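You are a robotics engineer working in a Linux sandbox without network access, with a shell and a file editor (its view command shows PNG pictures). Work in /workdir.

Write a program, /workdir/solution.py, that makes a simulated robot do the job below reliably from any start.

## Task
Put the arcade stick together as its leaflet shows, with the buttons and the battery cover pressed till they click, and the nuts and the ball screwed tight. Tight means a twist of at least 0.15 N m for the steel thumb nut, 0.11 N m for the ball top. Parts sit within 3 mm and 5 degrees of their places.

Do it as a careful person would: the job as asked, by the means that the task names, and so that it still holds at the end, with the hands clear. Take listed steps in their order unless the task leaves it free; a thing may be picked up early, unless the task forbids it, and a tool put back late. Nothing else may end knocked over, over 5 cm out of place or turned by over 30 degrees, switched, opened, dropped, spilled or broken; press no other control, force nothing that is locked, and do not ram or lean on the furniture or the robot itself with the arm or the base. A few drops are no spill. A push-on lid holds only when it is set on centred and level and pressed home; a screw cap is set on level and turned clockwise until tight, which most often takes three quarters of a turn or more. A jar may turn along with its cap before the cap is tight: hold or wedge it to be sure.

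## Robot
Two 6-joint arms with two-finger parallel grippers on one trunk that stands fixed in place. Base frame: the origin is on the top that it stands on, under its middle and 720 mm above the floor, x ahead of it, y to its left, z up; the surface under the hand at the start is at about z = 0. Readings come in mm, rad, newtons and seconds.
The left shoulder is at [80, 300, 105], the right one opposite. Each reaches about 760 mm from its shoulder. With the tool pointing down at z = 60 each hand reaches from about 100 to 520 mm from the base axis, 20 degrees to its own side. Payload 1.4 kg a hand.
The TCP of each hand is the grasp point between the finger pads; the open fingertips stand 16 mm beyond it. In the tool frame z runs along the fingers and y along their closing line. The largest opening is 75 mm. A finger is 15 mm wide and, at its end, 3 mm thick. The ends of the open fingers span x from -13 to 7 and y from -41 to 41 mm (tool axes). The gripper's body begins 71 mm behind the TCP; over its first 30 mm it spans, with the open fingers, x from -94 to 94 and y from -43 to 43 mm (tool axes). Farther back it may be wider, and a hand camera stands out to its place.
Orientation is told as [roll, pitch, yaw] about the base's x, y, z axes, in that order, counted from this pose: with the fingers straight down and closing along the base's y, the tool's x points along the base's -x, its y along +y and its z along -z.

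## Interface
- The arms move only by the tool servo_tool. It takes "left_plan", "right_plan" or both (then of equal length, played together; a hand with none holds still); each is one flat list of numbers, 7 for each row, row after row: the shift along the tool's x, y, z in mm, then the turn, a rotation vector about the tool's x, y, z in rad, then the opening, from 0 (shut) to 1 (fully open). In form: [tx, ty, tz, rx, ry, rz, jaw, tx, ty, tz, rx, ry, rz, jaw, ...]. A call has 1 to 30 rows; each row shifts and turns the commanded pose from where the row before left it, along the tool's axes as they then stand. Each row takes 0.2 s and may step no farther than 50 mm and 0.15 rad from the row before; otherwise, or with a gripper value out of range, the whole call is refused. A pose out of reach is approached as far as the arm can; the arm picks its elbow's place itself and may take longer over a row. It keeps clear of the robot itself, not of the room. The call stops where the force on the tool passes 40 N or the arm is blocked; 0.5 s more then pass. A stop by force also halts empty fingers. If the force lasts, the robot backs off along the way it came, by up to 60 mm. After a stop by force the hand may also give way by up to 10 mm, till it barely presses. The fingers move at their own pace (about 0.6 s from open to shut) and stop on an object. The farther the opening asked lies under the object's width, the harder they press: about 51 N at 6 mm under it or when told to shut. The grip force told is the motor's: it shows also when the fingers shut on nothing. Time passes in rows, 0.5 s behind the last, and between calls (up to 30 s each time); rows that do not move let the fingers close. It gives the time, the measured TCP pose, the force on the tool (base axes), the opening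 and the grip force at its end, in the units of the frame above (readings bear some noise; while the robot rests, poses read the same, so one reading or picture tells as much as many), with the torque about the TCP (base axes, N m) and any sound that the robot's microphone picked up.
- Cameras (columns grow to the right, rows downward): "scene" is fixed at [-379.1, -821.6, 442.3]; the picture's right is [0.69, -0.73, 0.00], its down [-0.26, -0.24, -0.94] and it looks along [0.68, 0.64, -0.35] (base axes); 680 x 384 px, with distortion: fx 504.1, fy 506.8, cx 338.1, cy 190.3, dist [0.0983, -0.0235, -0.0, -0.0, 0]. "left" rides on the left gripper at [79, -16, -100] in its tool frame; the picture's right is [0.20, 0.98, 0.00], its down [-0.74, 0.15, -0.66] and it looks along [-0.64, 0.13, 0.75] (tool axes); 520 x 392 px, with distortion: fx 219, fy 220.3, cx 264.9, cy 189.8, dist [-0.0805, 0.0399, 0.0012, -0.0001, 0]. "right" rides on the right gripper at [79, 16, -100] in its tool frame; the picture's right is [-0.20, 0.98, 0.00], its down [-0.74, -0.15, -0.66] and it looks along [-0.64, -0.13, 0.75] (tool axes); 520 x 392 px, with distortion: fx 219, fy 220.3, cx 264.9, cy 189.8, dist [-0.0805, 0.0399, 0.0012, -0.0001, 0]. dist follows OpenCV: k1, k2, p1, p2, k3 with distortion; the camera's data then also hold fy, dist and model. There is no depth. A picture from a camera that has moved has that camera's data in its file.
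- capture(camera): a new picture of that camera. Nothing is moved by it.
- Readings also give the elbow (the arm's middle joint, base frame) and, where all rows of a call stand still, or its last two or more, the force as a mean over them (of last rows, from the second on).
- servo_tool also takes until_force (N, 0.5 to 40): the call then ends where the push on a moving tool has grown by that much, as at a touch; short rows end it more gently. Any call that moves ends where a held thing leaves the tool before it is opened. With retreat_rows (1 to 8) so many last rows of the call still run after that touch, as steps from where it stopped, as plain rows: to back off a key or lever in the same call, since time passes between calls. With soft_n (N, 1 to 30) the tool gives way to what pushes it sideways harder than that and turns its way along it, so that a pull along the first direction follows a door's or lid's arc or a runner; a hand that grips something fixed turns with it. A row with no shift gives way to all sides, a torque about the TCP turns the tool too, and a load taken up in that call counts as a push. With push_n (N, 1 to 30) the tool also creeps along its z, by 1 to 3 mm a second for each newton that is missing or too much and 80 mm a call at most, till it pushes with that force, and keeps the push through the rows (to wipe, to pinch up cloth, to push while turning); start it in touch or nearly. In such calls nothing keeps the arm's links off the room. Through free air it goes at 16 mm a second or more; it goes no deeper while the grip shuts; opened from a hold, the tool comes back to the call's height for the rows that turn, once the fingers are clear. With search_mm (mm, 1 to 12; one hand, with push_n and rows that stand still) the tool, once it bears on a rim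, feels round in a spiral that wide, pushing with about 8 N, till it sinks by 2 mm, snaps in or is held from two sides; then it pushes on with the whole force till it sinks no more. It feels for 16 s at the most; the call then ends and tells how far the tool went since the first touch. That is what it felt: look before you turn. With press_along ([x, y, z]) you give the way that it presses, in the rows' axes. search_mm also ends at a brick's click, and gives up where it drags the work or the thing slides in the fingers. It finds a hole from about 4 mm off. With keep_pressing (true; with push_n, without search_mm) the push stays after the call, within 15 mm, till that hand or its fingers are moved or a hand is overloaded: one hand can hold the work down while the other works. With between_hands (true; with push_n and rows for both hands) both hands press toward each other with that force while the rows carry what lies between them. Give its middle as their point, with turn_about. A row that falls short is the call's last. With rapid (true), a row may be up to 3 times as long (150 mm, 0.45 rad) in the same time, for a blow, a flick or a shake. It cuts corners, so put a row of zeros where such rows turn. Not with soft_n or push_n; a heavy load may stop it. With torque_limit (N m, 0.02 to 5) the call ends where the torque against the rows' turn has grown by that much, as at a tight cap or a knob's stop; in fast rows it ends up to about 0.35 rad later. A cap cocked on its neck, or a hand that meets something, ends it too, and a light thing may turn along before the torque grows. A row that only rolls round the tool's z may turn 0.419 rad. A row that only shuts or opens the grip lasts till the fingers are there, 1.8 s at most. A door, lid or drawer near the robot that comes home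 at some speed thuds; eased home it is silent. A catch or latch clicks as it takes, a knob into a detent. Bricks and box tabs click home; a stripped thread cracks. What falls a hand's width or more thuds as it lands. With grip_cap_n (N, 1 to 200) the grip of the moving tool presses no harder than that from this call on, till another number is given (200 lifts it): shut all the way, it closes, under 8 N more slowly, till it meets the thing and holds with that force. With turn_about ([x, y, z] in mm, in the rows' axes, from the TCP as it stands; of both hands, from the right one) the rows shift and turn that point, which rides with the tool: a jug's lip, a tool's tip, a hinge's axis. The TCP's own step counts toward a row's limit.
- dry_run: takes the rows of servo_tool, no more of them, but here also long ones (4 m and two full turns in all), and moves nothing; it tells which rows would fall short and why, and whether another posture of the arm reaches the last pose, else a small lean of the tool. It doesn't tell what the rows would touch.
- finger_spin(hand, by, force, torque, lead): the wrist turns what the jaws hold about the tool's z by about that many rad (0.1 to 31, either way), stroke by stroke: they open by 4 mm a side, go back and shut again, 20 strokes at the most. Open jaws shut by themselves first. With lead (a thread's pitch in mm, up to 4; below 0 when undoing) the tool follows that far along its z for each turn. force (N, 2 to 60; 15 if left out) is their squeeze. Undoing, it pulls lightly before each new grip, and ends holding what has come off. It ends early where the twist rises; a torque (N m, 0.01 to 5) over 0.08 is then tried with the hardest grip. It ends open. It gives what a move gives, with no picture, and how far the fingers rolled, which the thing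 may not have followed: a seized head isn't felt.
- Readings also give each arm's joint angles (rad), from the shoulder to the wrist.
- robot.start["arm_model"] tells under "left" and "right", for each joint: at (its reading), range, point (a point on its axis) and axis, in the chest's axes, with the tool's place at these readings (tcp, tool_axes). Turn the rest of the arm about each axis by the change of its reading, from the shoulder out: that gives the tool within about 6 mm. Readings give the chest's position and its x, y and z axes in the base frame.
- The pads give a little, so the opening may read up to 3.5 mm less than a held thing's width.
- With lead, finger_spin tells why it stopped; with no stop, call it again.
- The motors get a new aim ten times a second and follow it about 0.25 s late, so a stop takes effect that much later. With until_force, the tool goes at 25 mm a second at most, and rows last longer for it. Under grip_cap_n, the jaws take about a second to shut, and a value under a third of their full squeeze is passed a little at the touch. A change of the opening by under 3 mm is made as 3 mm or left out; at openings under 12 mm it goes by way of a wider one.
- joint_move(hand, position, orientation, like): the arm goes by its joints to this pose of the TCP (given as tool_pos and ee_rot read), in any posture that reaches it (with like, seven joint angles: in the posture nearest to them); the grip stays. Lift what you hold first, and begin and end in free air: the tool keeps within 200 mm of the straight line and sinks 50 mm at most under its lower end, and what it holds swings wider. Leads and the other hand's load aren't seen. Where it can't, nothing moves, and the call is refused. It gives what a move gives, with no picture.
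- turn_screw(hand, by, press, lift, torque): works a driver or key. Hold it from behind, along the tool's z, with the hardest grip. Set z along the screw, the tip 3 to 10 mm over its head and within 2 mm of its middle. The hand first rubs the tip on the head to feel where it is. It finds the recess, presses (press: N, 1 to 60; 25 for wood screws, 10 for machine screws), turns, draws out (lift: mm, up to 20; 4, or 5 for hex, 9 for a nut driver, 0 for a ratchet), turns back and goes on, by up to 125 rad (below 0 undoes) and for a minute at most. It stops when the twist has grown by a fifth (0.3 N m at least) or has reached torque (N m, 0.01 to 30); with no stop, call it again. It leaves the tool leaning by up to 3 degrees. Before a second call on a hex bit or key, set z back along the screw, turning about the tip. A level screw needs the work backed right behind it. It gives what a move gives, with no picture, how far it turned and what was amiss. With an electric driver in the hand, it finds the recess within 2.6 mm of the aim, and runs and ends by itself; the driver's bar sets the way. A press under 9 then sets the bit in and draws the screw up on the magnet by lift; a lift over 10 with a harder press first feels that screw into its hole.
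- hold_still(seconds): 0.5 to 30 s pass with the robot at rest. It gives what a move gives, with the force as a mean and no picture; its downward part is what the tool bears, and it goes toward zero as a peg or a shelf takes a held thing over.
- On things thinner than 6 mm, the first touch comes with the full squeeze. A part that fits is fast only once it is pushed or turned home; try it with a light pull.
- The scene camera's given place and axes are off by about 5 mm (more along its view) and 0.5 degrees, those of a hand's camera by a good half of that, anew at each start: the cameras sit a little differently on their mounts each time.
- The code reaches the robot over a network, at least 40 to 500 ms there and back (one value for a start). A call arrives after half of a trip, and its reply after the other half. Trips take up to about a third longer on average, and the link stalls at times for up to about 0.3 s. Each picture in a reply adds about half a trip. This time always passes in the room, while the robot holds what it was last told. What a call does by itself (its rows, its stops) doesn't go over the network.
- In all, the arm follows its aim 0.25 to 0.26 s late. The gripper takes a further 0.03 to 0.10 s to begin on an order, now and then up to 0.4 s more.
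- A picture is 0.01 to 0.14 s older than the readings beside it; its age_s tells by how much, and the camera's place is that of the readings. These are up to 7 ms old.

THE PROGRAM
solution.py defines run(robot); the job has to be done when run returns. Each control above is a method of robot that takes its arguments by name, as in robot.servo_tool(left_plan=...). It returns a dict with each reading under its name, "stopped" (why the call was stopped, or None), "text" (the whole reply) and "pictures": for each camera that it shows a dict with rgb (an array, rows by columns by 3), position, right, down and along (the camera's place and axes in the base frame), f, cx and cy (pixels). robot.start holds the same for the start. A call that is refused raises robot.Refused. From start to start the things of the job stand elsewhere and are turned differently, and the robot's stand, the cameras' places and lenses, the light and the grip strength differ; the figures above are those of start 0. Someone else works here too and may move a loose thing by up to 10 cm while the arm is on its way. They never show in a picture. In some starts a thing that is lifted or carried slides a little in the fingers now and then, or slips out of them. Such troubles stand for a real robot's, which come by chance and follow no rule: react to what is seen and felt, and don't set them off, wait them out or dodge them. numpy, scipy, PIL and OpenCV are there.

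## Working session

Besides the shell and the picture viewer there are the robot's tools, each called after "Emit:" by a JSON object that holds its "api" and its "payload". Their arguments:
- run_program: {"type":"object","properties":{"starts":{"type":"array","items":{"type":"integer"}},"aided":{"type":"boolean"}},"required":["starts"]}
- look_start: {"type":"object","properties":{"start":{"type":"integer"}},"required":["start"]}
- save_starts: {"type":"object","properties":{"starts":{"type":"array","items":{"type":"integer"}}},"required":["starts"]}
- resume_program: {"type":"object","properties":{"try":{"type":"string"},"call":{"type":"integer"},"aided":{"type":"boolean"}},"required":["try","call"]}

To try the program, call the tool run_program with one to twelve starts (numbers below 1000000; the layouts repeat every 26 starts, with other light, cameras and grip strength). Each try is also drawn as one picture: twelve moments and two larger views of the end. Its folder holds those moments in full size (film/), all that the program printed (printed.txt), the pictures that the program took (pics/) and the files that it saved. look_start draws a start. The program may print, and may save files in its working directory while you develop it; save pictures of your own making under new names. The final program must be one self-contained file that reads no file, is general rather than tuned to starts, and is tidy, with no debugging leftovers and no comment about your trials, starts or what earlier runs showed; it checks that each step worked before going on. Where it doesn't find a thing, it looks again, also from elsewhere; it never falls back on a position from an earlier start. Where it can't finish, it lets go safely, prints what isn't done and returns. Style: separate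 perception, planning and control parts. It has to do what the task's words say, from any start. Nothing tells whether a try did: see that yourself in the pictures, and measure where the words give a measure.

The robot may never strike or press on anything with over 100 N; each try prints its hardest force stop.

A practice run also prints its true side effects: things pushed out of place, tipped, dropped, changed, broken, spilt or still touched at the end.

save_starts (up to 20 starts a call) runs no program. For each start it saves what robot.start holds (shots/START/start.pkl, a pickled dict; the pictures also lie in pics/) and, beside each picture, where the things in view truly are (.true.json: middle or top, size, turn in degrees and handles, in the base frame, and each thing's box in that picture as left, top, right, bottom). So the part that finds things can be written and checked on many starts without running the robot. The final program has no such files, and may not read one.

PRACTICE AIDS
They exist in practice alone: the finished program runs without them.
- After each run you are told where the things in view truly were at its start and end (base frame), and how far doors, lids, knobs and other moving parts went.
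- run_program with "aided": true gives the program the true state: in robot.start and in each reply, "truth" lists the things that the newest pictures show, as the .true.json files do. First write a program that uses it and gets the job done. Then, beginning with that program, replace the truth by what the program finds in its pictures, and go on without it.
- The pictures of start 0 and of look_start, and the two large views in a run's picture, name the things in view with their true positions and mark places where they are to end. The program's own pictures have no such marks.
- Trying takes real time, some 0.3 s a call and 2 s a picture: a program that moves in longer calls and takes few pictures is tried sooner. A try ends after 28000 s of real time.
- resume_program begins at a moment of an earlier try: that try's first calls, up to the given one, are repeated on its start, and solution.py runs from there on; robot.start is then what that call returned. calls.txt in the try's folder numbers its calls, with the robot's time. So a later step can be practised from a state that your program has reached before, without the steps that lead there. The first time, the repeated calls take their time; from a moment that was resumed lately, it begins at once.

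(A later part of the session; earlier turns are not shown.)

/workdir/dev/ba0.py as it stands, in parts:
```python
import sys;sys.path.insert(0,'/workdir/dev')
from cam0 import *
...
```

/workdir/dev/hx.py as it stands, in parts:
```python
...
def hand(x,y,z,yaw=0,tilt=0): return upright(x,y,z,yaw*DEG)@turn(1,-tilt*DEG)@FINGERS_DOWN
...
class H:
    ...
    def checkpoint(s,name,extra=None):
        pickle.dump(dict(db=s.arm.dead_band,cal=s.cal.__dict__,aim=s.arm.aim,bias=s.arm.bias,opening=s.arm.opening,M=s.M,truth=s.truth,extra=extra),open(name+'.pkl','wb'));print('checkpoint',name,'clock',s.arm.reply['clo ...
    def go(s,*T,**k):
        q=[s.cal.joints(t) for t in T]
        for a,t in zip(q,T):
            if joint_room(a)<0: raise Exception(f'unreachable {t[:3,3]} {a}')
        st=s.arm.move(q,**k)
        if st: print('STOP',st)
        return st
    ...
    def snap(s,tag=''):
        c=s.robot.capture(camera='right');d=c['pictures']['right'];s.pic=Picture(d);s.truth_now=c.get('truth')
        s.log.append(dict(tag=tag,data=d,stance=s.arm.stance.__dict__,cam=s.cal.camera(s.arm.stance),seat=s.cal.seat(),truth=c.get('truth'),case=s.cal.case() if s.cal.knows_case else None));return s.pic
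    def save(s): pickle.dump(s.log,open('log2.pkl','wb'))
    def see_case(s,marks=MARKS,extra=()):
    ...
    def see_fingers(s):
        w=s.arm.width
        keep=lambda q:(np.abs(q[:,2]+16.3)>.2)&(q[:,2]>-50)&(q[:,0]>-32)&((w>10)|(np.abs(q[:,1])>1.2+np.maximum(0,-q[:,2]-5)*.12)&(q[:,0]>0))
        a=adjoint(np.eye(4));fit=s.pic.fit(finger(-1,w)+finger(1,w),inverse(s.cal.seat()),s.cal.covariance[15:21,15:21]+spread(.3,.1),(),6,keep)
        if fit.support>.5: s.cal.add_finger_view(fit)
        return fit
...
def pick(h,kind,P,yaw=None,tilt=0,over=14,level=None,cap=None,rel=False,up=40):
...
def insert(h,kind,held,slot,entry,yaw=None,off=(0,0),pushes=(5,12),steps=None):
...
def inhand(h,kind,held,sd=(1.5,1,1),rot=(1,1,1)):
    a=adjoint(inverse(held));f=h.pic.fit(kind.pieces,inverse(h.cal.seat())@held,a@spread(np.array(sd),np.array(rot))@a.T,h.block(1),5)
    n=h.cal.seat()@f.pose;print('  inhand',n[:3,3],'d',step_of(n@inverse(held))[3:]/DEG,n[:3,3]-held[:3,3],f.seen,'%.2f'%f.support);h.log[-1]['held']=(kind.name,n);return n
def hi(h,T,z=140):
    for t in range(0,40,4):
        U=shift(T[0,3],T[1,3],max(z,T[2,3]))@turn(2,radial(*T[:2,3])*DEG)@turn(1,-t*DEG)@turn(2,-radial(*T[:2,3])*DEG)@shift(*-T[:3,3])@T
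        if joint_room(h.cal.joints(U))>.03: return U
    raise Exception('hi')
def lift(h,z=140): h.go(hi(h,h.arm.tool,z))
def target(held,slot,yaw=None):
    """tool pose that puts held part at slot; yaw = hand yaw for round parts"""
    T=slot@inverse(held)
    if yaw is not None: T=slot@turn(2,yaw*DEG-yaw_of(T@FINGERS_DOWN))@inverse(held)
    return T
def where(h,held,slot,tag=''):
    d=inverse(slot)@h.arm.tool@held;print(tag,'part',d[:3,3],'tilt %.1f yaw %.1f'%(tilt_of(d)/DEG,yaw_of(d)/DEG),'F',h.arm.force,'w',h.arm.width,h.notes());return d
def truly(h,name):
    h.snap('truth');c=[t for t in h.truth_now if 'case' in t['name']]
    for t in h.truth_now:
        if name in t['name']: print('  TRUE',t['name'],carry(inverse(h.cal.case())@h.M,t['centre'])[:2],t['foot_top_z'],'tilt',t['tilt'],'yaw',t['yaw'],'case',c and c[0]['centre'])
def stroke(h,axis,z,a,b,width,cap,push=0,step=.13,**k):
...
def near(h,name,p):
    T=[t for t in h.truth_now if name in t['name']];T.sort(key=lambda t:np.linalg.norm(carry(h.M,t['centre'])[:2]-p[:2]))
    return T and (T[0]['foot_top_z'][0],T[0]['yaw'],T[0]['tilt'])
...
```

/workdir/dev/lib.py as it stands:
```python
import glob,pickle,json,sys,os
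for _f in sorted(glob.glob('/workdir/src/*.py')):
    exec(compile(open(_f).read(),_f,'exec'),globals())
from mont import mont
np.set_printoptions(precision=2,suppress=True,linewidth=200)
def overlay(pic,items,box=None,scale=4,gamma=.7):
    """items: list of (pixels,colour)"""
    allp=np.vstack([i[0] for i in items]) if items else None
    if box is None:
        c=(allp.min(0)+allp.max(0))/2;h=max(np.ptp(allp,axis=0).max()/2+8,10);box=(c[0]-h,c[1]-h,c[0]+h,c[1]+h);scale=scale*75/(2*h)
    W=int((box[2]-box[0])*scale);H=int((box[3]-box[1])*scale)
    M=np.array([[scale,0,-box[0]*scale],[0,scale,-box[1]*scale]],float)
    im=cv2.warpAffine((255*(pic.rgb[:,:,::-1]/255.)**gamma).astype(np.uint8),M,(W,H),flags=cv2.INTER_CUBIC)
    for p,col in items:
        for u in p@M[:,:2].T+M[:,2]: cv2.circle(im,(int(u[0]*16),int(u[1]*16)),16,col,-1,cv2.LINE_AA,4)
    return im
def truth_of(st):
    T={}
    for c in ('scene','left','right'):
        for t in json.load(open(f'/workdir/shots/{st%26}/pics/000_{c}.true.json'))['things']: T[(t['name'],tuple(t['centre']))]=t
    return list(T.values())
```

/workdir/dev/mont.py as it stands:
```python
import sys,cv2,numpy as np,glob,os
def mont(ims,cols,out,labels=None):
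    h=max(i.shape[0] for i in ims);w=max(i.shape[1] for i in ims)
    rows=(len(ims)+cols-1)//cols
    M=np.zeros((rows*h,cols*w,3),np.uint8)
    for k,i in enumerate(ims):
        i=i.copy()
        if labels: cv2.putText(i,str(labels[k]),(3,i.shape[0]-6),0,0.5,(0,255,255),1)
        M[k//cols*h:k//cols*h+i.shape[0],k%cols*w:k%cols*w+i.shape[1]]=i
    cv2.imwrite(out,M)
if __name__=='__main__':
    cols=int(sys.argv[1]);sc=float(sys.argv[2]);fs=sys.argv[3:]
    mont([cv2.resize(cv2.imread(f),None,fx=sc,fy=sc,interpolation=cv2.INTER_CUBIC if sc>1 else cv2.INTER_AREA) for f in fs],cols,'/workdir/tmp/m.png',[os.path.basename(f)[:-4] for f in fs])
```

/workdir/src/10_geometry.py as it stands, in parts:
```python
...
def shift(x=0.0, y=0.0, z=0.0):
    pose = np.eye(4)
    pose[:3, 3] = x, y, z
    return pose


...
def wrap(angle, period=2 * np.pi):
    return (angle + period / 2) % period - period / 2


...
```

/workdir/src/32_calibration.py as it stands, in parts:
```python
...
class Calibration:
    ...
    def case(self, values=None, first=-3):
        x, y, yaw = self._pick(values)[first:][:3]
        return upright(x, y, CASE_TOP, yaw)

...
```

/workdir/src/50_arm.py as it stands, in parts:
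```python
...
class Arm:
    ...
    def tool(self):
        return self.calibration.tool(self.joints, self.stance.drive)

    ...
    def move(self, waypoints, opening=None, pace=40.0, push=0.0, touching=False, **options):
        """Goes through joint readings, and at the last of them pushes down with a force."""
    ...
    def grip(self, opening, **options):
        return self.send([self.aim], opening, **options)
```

Emit:
{"api": "resume_program", "payload": {"try": "021_start3", "call": 140, "aided": true}}

```text
start 3: the program ran to its end; ended at 450 s after 128 calls; force stops 0; side effects: none; picture: runs/024_start3/film.png
truly, at the start (base frame, mm): arcade stick case middle [272.0, -206.0, 32.0], turned -99.0 degrees; joystick unit middle [440.0, -150.0, 38.0], turned 1.0 degrees; shaft sleeve middle [224.0, -13.0, 17.0], turned -78.0 degrees; dust washer middle [107.0, -83.0, 6.0], turned -61.0 degrees; battery pack middle [132.0, -405.0, 17.0], turned -74.0 degrees; battery cover middle [213.0, -453.0, 7.0], turned -104.0 degrees; white arcade button middle [288.0, -505.0, 14.0], turned -122.0 degrees; white arcade button middle [443.0, -414.0, 14.0], turned -52.0 degrees; red arcade button middle [288.0, -392.0, 14.0], turned -95.0 degrees; yellow arcade button middle [360.0, -451.0, 14.0], turned -94.0 degrees; green arcade button middle [359.0, -388.0, 14.0], turned -89.0 degrees; blue arcade button middle [297.0, -447.0, 14.0], turned -105.0 degrees; orange arcade button middle [427.0, -332.0, 14.0], turned -104.0 degrees; purple arcade button middle [450.0, -476.0, 14.0], turned -81.0 degrees; steel thumb nut middle [231.0, 62.0, 5.0], turned -112.0 degrees; steel thumb nut middle [289.0, 62.0, 5.0], turned -74.0 degrees
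truly, at the end (base frame, mm): arcade stick case middle [272.0, -206.0, 32.0], turned -99.0 degrees; joystick unit middle [279.0, -117.0, 62.0], turned 81.0 degrees; shaft sleeve middle [278.0, -118.0, 71.0], turned -96.0 degrees; dust washer middle [279.0, -118.0, 60.0], turned -81.0 degrees; battery pack middle [132.0, -405.0, 17.0], turned -74.0 degrees; battery cover middle [213.0, -453.0, 7.0], turned -104.0 degrees; white arcade button middle [288.0, -505.0, 14.0], turned -122.0 degrees; white arcade button middle [443.0, -414.0, 14.0], turned -52.0 degrees; red arcade button middle [288.0, -392.0, 14.0], turned -95.0 degrees; yellow arcade button middle [360.0, -451.0, 14.0], turned -94.0 degrees; green arcade button middle [359.0, -388.0, 14.0], turned -89.0 degrees; blue arcade button middle [297.0, -447.0, 14.0], turned -105.0 degrees; orange arcade button middle [427.0, -332.0, 14.0], turned -104.0 degrees; purple arcade button middle [450.0, -476.0, 14.0], turned -81.0 degrees; steel thumb nut middle [321.0, -125.0, 59.0], turned -137.0 degrees; steel thumb nut middle [289.0, 62.0, 5.0], turned -74.0 degrees
shaft sleeve seen [ 0.3  0.4 -0.1  0.1  0.1 -0. ] 62 0.94
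  err [ 0.5 -1.6  0.7 -0.2  0.1  0.4]
  shut 16.8 17.1 [ 0.9 -0.1 26.2] 43 0.65
  inhand [ 0.7 -0.2 26.1] d [ 0.1 -1.4 -0. ] [-0.2 -0.  -0.1] 48 0.92
sleeve (2.5, 0) (True, '[-0.4  2.5 28.9] F0')
sleeve (0, 2.5) (True, '[-1.2  0.1 29.1] F1')
sleeve (-3.5, 0) (True, '[-0.9  0.7 29.4] F1')
sleeve (0, 0) (True, '[-0.2  1.  28.6] F1')
  TRUE shaft sleeve [-89.  -7.] [54.0, 87.0] tilt 0 yaw -78.0 case [272.0, -206.0, 32.0]
dust washer seen [-0.8  2.2 -0.5 -0.  -0.   0. ] 155 0.75
  err [ 0.9 -0.1  0.4 -0.   0.2  0.1]
  shut 25.5 28.0 [-0.5 -0.3 16.4] 120 0.80
  inhand [-0.8 -0.4 17.2] d [ 0.1  0.1 -0. ] [-0.3 -0.1  0.8] 129 0.86
washer (2.5, 0) (True, '[-0.6  2.7 26.3] F0')
washer (0, 2.5) (np.False_, '[-1.5 -0.2 32.3] F8 r1.5:[-2.4 -1.3 32.6] F-1 r2.5:[-2.5  0.6 32.6] F-1 r3.5:[-0.8  3.2 31.8] F-1')
washer (-2.5, 0) (np.False_, '[ 0.8 -2.7 32.2] F8 r1.5:[-1.4 -2.8 32.6] F0 r2.5:[-1.2 -2.7 32.8] F-0 r3.5:[-1.7  0.  32.2] F-1')
washer (0, -2.5) (np.False_, '[ 2.8 -0.8 32. ] F5 r1.5:[ 1.  -0.8 32.6] F-0 r2.5:[-0.3  2.4 31.7] F-2 r3.5:[ 0.3  3.5 30.5] F-1')
washer (3.5, 0) (True, '[-1.2  2.4 27.2] F0')
washer (0, 0) (np.False_, '[-0.1  1.3 32. ] F5 r1.5:[-1.1  0.4 32.3] F-0 r2.5:[-1.6  3.2 30.7] F-1 r3.5:[-1.3  3.3 28.7] F-2')
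washer (0, 0) (np.False_, '[ 0.7  1.1 32.3] F6 r1.5:[-0.2 -0.6 32.1] F-0 r2.5:[-0.3 -0.4 32.2] F-0 r3.5:[-1.7  2.6 31.5] F-1')
washer (0, 0) (np.False_, '[ 0.3 -0.5 32.2] F6 r1.5:[ 1.  -0.9 32.6] F-0 r2.5:[-0.7  1.8 32.7] F-1 r3.5:[-1.   2.  32.2] F-1')
  inhand [-0.6 -0.4 16.8] d [ 0.  -0.5  0. ] [-0.1 -0.   0.4] 128 0.69
 part [0.5 0.7 2.9] tilt 0.5 yaw 21.6 F [ 0.7 -0.3  1.2] w 25.2 []
  TRUE dust washer [-88.   -6.9] [54.0, 65.0] tilt 0 yaw -81.0 case [272.0, -206.0, 32.0]
checkpoint c4 clock 449.4
```

```bash
cd /workdir; tail -2 runs/024_start3/calls.txt; cat > solution.py <<'E'
import sys
sys.path.insert(0,'/workdir/dev')
from hx import *
def run(robot):
    h=H(robot,'/workdir/runs/024_start3/c4.pkl');arm=h.arm
    np.set_printoptions(precision=1)
    try:
        C=h.cal.case();B=h.extra
        held=pick(h,BALL,B,cap=200,tilt=14,level=7)
        slot=C@shift(WELL[0]-.8,WELL[1]+1.5,54);T=target(held,slot,40);lift(h,160);h.go(hi(h,T,160),shift(z=16)@T)
        for z in (10,6,2,-2,-6,-10,-14):
            h.go(shift(z=z)@T,pace=3,touching=z<3);d=where(h,held,slot,str(z))
            if d[2,3]-z>6: break
        h.snap('ball');inhand(h,BALL,held)
        z=d[2,3];arm.move([arm.joints],push=5);d=where(h,held,slot,'push')
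        arm.move([arm.joints],touching=True);arm.grip(44);truly(h,'ball');p=slot[:3,3];z=(slot@d)[2,3]
        h.checkpoint('c5',(p,z));last=None
        for k in range(16):
            s=stroke(h,p,z+8,130,-60,34,8);n=near(h,'ball',p);print(k,n,s[s.index(' w '):]);z=n[0] if n else z
            if n and last is not None and abs(wrap((n[1]-last)*DEG))<1: break
            last=n and n[1]
        h.checkpoint('c6',(p,z))
    finally: h.save()
E
```

```text
267 449.4 s servo_tool
268 449.6 s capture
```

Emit:
{"api": "resume_program", "payload": {"try": "024_start3", "call": 268, "aided": true}}

```text
start 3: the program ran to its end; ended at 750 s after 118 calls; force stops 0; side effects: none; picture: runs/025_start3/film.png
truly, at the start (base frame, mm): arcade stick case middle [272.0, -206.0, 32.0], turned -99.0 degrees; joystick unit middle [440.0, -150.0, 38.0], turned 1.0 degrees; shaft sleeve middle [224.0, -13.0, 17.0], turned -78.0 degrees; dust washer middle [107.0, -83.0, 6.0], turned -61.0 degrees; battery pack middle [132.0, -405.0, 17.0], turned -74.0 degrees; battery cover middle [213.0, -453.0, 7.0], turned -104.0 degrees; white arcade button middle [288.0, -505.0, 14.0], turned -122.0 degrees; white arcade button middle [443.0, -414.0, 14.0], turned -52.0 degrees; red arcade button middle [288.0, -392.0, 14.0], turned -95.0 degrees; yellow arcade button middle [360.0, -451.0, 14.0], turned -94.0 degrees; green arcade button middle [359.0, -388.0, 14.0], turned -89.0 degrees; blue arcade button middle [297.0, -447.0, 14.0], turned -105.0 degrees; orange arcade button middle [427.0, -332.0, 14.0], turned -104.0 degrees; purple arcade button middle [450.0, -476.0, 14.0], turned -81.0 degrees; steel thumb nut middle [231.0, 62.0, 5.0],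 turned -112.0 degrees; steel thumb nut middle [289.0, 62.0, 5.0], turned -74.0 degrees
truly, at the end (base frame, mm): arcade stick case middle [272.0, -206.0, 32.0], turned -99.0 degrees; joystick unit middle [279.0, -117.0, 62.0], turned 81.0 degrees; shaft sleeve middle [279.0, -118.0, 71.0], turned -113.0 degrees; dust washer middle [279.0, -118.0, 60.0], turned -81.0 degrees; battery pack middle [132.0, -405.0, 17.0], turned -74.0 degrees; battery cover middle [213.0, -453.0, 7.0], turned -104.0 degrees; white arcade button middle [288.0, -505.0, 14.0], turned -122.0 degrees; white arcade button middle [443.0, -414.0, 14.0], turned -52.0 degrees; red arcade button middle [288.0, -392.0, 14.0], turned -95.0 degrees; yellow arcade button middle [360.0, -451.0, 14.0], turned -94.0 degrees; green arcade button middle [359.0, -388.0, 14.0], turned -89.0 degrees; blue arcade button middle [297.0, -447.0, 14.0], turned -105.0 degrees; orange arcade button middle [427.0, -332.0, 14.0], turned -104.0 degrees; purple arcade button middle [450.0, -476.0, 14.0], turned -81.0 degrees; steel thumb nut middle [321.0, -125.0, 59.0], turned -137.0 degrees; steel thumb nut middle [289.0, 62.0, 5.0], turned -74.0 degrees
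ball top seen [-1.4  1.6 -0.5 -0.  -0.  -0. ] 60 0.98
  err [-1.6 -2.7 -3.4  0.  -0.1  0.3]
  shut 32.8 58.8 [ 5.1  0.3 21.9] 49 0.69
  inhand [ 3.8 -0.  23.4] d [0.  0.  0.1] [-1.3 -0.4  1.5] 52 0.96
10 part [-1.4 -2.  10.6] tilt 0.1 yaw 98.4 F [ 0.  -0.7  0.9] w 32.8 []
6 part [-0.2 -1.7  6.5] tilt 0.1 yaw 98.4 F [1.4 1.6 0.3] w 32.8 []
2 part [-1.  -1.4  3.3] tilt 0.1 yaw 98.3 F [0.3 0.6 0. ] w 32.8 []
-2 part [-1.5 -1.6  1.1] tilt 0.2 yaw 98.3 F [0.7 1.9 5.7] w 32.8 []
-6 part [-1.1 -0.8  0.8] tilt 0.2 yaw 98.2 F [-0.1  1.2  8.1] w 32.8 []
  inhand [ 4.3  0.1 23. ] d [ 0.   0.1 -0. ] [-0.8 -0.2  1.1] 53 0.96
push part [-1.5 -1.4  1.1] tilt 0.3 yaw 98.2 F [0.7 0.4 4.4] w 32.8 []
checkpoint c5 clock 472.0
0 []  w (0.0, 44.8) F [1.8 0.8 0.5] Mz 0.05 lag 7 yaw -60 t 487.2 []
1 []  w (0.0, 16.9) F [0.9 1.9 1.1] Mz 0.03 lag 8 yaw -60 t 504.6 []
2 []  w (0.0, 0.0) F [2.5 1.8 1.4] Mz 0.03 lag 5 yaw -60 t 522.1 []
3 []  w (0.0, 0.5) F [1.7 0.8 1.7] Mz 0.03 lag 5 yaw -60 t 539.6 []
4 []  w (0.0, 18.5) F [ 0.2 -0.8  0.2] Mz -0.01 lag 5 yaw -60 t 557.5 []
5 []  w (0.0, 45.4) F [2.2 1.9 1.7] Mz 0.05 lag 8 yaw -60 t 575.0 []
6 []  w (0.0, 3.2) F [1.3 1.3 1.6] Mz 0.01 lag 9 yaw -60 t 592.6 []
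7 []  w (0.0, 17.9) F [1.5 1.6 0.6] Mz 0.03 lag 6 yaw -60 t 609.9 []
8 []  w (0.0, 17.0) F [3.3 1.8 1.1] Mz 0.04 lag 15 yaw -60 t 627.4 []
9 []  w (0.0, 8.6) F [-0.4  0.6  0.3] Mz 0.06 lag 15 yaw -60 t 645.0 []
10 []  w (0.0, 19.0) F [2.  0.5 0.7] Mz 0.01 lag 13 yaw -59 t 662.3 []
11 []  w (0.0, 13.3) F [2.1 2.7 1.6] Mz -0.01 lag 7 yaw -60 t 679.7 []
12 []  w (0.0, 1.6) F [1.6 1.4 2.3] Mz 0.05 lag 7 yaw -60 t 697.2 []
13 []  w (0.0, 18.7) F [2.6 1.  1.3] Mz 0.03 lag 11 yaw -60 t 714.7 []
14 []  w (0.0, 20.8) F [1.5 1.2 0. ] Mz 0.02 lag -1 yaw -60 t 732.0 []
15 []  w (0.0, 45.1) F [-0.1  0.1 -0.2] Mz 0.04 lag 11 yaw -60 t 749.4 []
checkpoint c6 clock 749.4
```

```bash
cd /workdir; python - <<'E'
import sys;sys.path.insert(0,'dev')
from lib import *
L=pickle.load(open('runs/025_start3/log2.pkl','rb'))
print([(k,l['tag']) for k,l in enumerate(L)][:7])
ims=[]
for k in range(0,6):
    im=L[k]['data']['rgb'][40:280,120:420,::-1]
    ims.append(cv2.resize((255*(im/255.)**.7).astype(np.uint8),None,fx=1.8,fy=1.8,interpolation=cv2.INTER_CUBIC))
mont(ims,3,'tmp/m.png',[l['tag'] for l in L[0:6]])
E
```

```text
[(0, 'hover ball top'), (1, 'shut'), (2, 'lifted'), (3, 'ball'), (4, 'truth'), (5, 'stroke'), (6, 'stroke')]
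```

View /workdir/tmp/m.png

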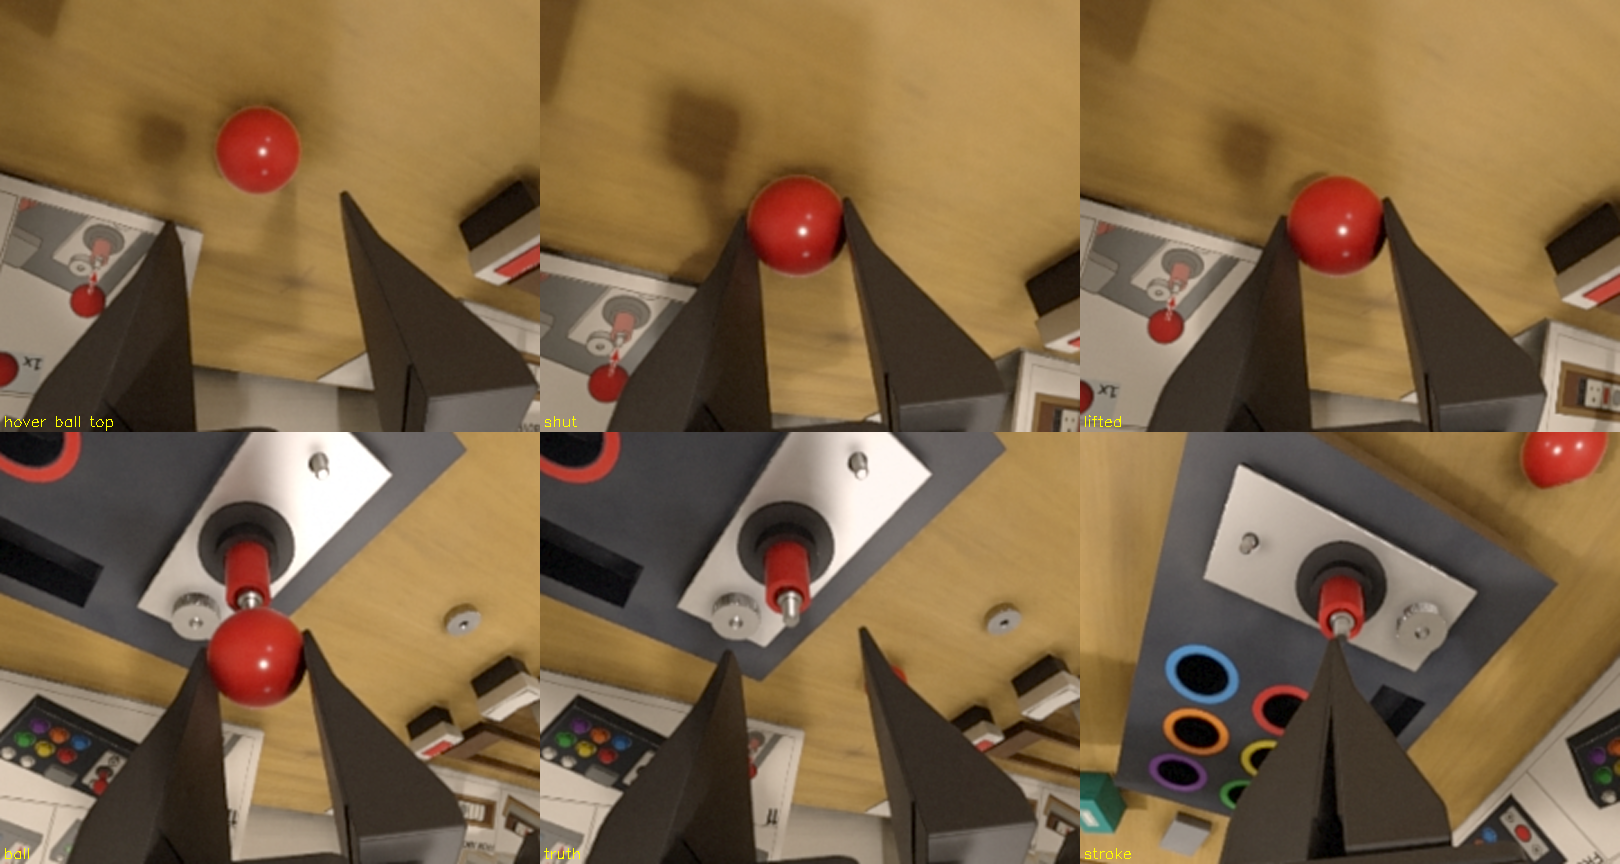

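```bash
cd /workdir
python - <<'E'
import sys;sys.path.insert(0,'dev')
from lib import *
for s in range(26):
    d=pickle.load(open(f'shots/{s}/start.pkl','rb'))
    T=truth_of(s);r={}
    for t in T:
        n=t['name'].split()[-1];n={'unit':'joy','top':'ball','pack':'bat'}.get(n,n)
        if n in('plate','base','bottle','case'):continue
        r.setdefault(n,[]).append(int(np.hypot(t['centre'][0]-60,t['centre'][1]+300)))
    print(s,np.round(d['left_tool_pos'][:2]).astype(int),np.round(d['right_tool_pos'][:2]).astype(int),' '.join(f"{n}:{min(v)}-{max(v)}" if len(v)>1 else f"{n}:{v[0]}" for n,v in sorted(r.items())))
ims=[cv2.resize(cv2.imread(f'shots/{s}/pics/000_right.png'),None,fx=.5,fy=.5,interpolation=cv2.INTER_AREA) for s in range(26)]
mont(ims,7,'tmp/m.png',list(range(26)))
E
```

```text
0 [396 295] [ 189 -630] bat:203 button:248-462 cover:220 joy:358 nut:400-430 sleeve:389 washer:350
1 [398 296] [ 188 -629] bat:128 button:212-374 cover:105 joy:404 nut:412-500 sleeve:376 washer:298
2 [398 295] [ 191 -628] ball:548 bat:239 button:211-452 joy:432 nut:499-512 sleeve:488 washer:434
3 [398 295] [ 162 -541] bat:127 button:245-427 cover:216 joy:408 nut:400-428 sleeve:330 washer:222
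4 [398 295] [ 191 -631] bat:135 button:245-414 cover:174 joy:358 nut:393-427 sleeve:396 washer:280
5 [396 296] [ 190 -630] ball:466 bat:167 button:254-439 cover:222 joy:369 nut:386 washer:301
6 [397 295] [ 399 -295] ball:427 bat:211 button:250-443 cover:173 joy:365 nut:436-502 sleeve:405
7 [391 294] [ 190 -627] bat:244 button:271-478 cover:239 joy:417 nut:426-518 sleeve:469 washer:318
8 [398 295] [ 189 -631] bat:138 button:284-475 cover:230 joy:440 nut:459-530 sleeve:453 washer:341
9 [392 295] [ 191 -629] bat:244 button:257-459 cover:205 joy:356 nut:424-508 sleeve:395 washer:369
10 [399 294] [ 162 -542] bat:271 button:291-499 cover:135 joy:443 nut:448-452 sleeve:397 washer:298
11 [400 295] [ 161 -540] ball:509 bat:210 button:280-464 cover:228 joy:437 nut:456-493 sleeve:380 washer:468
12 [398 295] [ 160 -541] bat:96 button:228-464 cover:192 joy:375 nut:402-424 sleeve:410 washer:334
13 [397 295] [ 398 -295] ball:542 bat:243 button:220-437 cover:123 joy:457 nut:519 sleeve:521 washer:365
14 [398 295] [ 188 -630] bat:246 button:246-456 cover:110 joy:407 nut:317-456 sleeve:357 washer:247
15 [399 295] [ 189 -630] ball:443 bat:197 button:250-440 cover:193 joy:357 nut:406-429 sleeve:318 washer:361
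16 [399 295] [ 190 -630] bat:131 button:286-463 cover:231 joy:447 nut:407-458 sleeve:393 washer:323
17 [398 294] [ 191 -630] ball:467 button:240-417 cover:179 joy:391 nut:400-446 sleeve:313 washer:264
18 [398 294] [ 188 -628] bat:118 button:240-454 cover:200 joy:393 nut:358-440 sleeve:307 washer:273
19 [396 295] [ 191 -628] ball:452 bat:182 button:243-432 cover:192 joy:351 nut:369 sleeve:393 washer:293
20 [397 295] [ 397 -295] ball:418 bat:165 button:250-406 cover:201 joy:348 nut:456 sleeve:383
21 [397 294] [ 190 -629] bat:171 button:240-435 cover:190 joy:412 nut:405-464 sleeve:335 washer:311
22 [397 295] [ 189 -629] bat:244 button:231-382 cover:168 joy:390 nut:363-421 sleeve:332 washer:392
23 [398 295] [ 396 -295] ball:436 button:281-398 cover:222 joy:355 nut:371-412 sleeve:356 washer:328
24 [396 294] [ 397 -296] ball:534 bat:209 button:282-452 cover:230 joy:460 nut:437 sleeve:531 washer:339
25 [398 295] [ 188 -628] bat:267 button:247-393 cover:184 joy:379 nut:419-517 sleeve:356 washer:337
```

View /workdir/tmp/m.png

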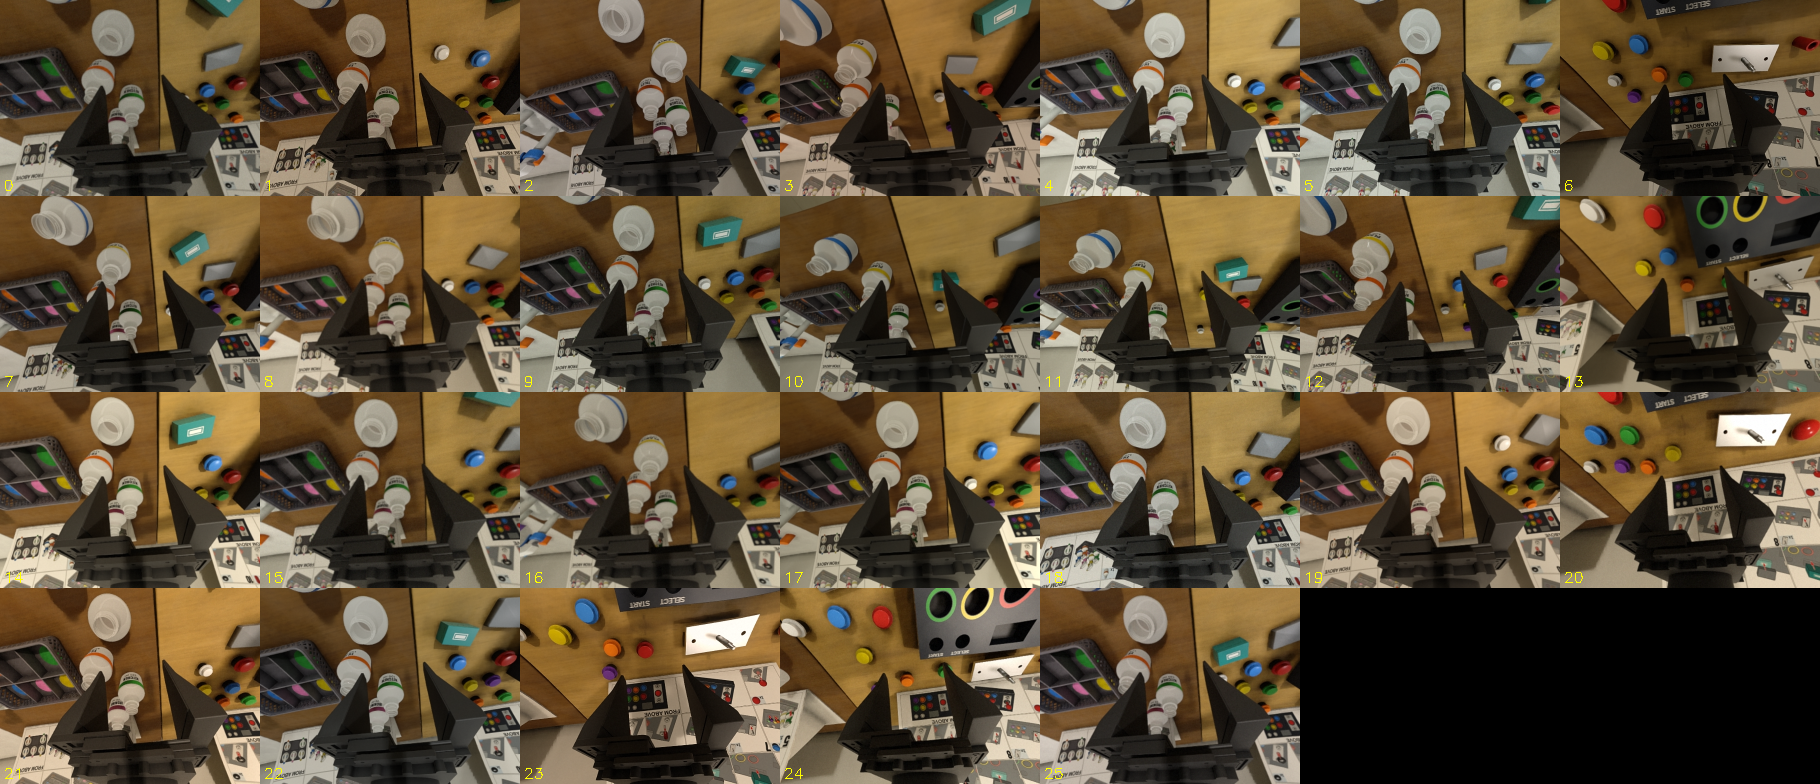

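```bash
cd /workdir; cat > solution.py <<'E'
import sys
sys.path.insert(0,'/workdir/dev')
from hx import *
SURVEY=((-28,170,-62),(-15,300,-55),(-22,330,10),(-30,230,25),(10,200,0),(12,325,0),(40,345,-20),(45,320,40),(58,240,-35),(56,225,40))
def run(robot):
    h=H(robot);arm=h.arm
    try:
        p=arm.tool[:3,3]
        h.go(hand(p[0],p[1],p[2]+60,0,10),hand(280,-350,180,0,10))
        for sw,r,roll in SURVEY:
            h.go(hi(h,hand(60+r*np.cos(sw*DEG),-300+r*np.sin(sw*DEG),155,sw+roll),155),opening=0);h.snap('sweep')
            if (sw,r)==(10,200): h.see_case()
        c=h.cal.case()[:2,3]
        for k,(x,y,z,yaw,tilt,w) in enumerate([(-20,90,150,-40,0,75),(-50,-40,165,20,0,75),(-10,-110,160,70,0,0),(50,-10,120,100,0,40),(10,0,125,0,0,0),(-30,-10,130,0,25,75),(-20,10,110,20,15,0),(50,-10,120,-70,0,75)]):
            h.go(hi(h,hand(c[0]+x,c[1]+y,z,yaw,tilt),z),opening=w);h.snap('case');f=h.see_case();g=h.see_fingers()
        print(len(h.cal.views),len(h.cal.finger_views))
    finally: h.save()
E
```

```text
(no output)
```

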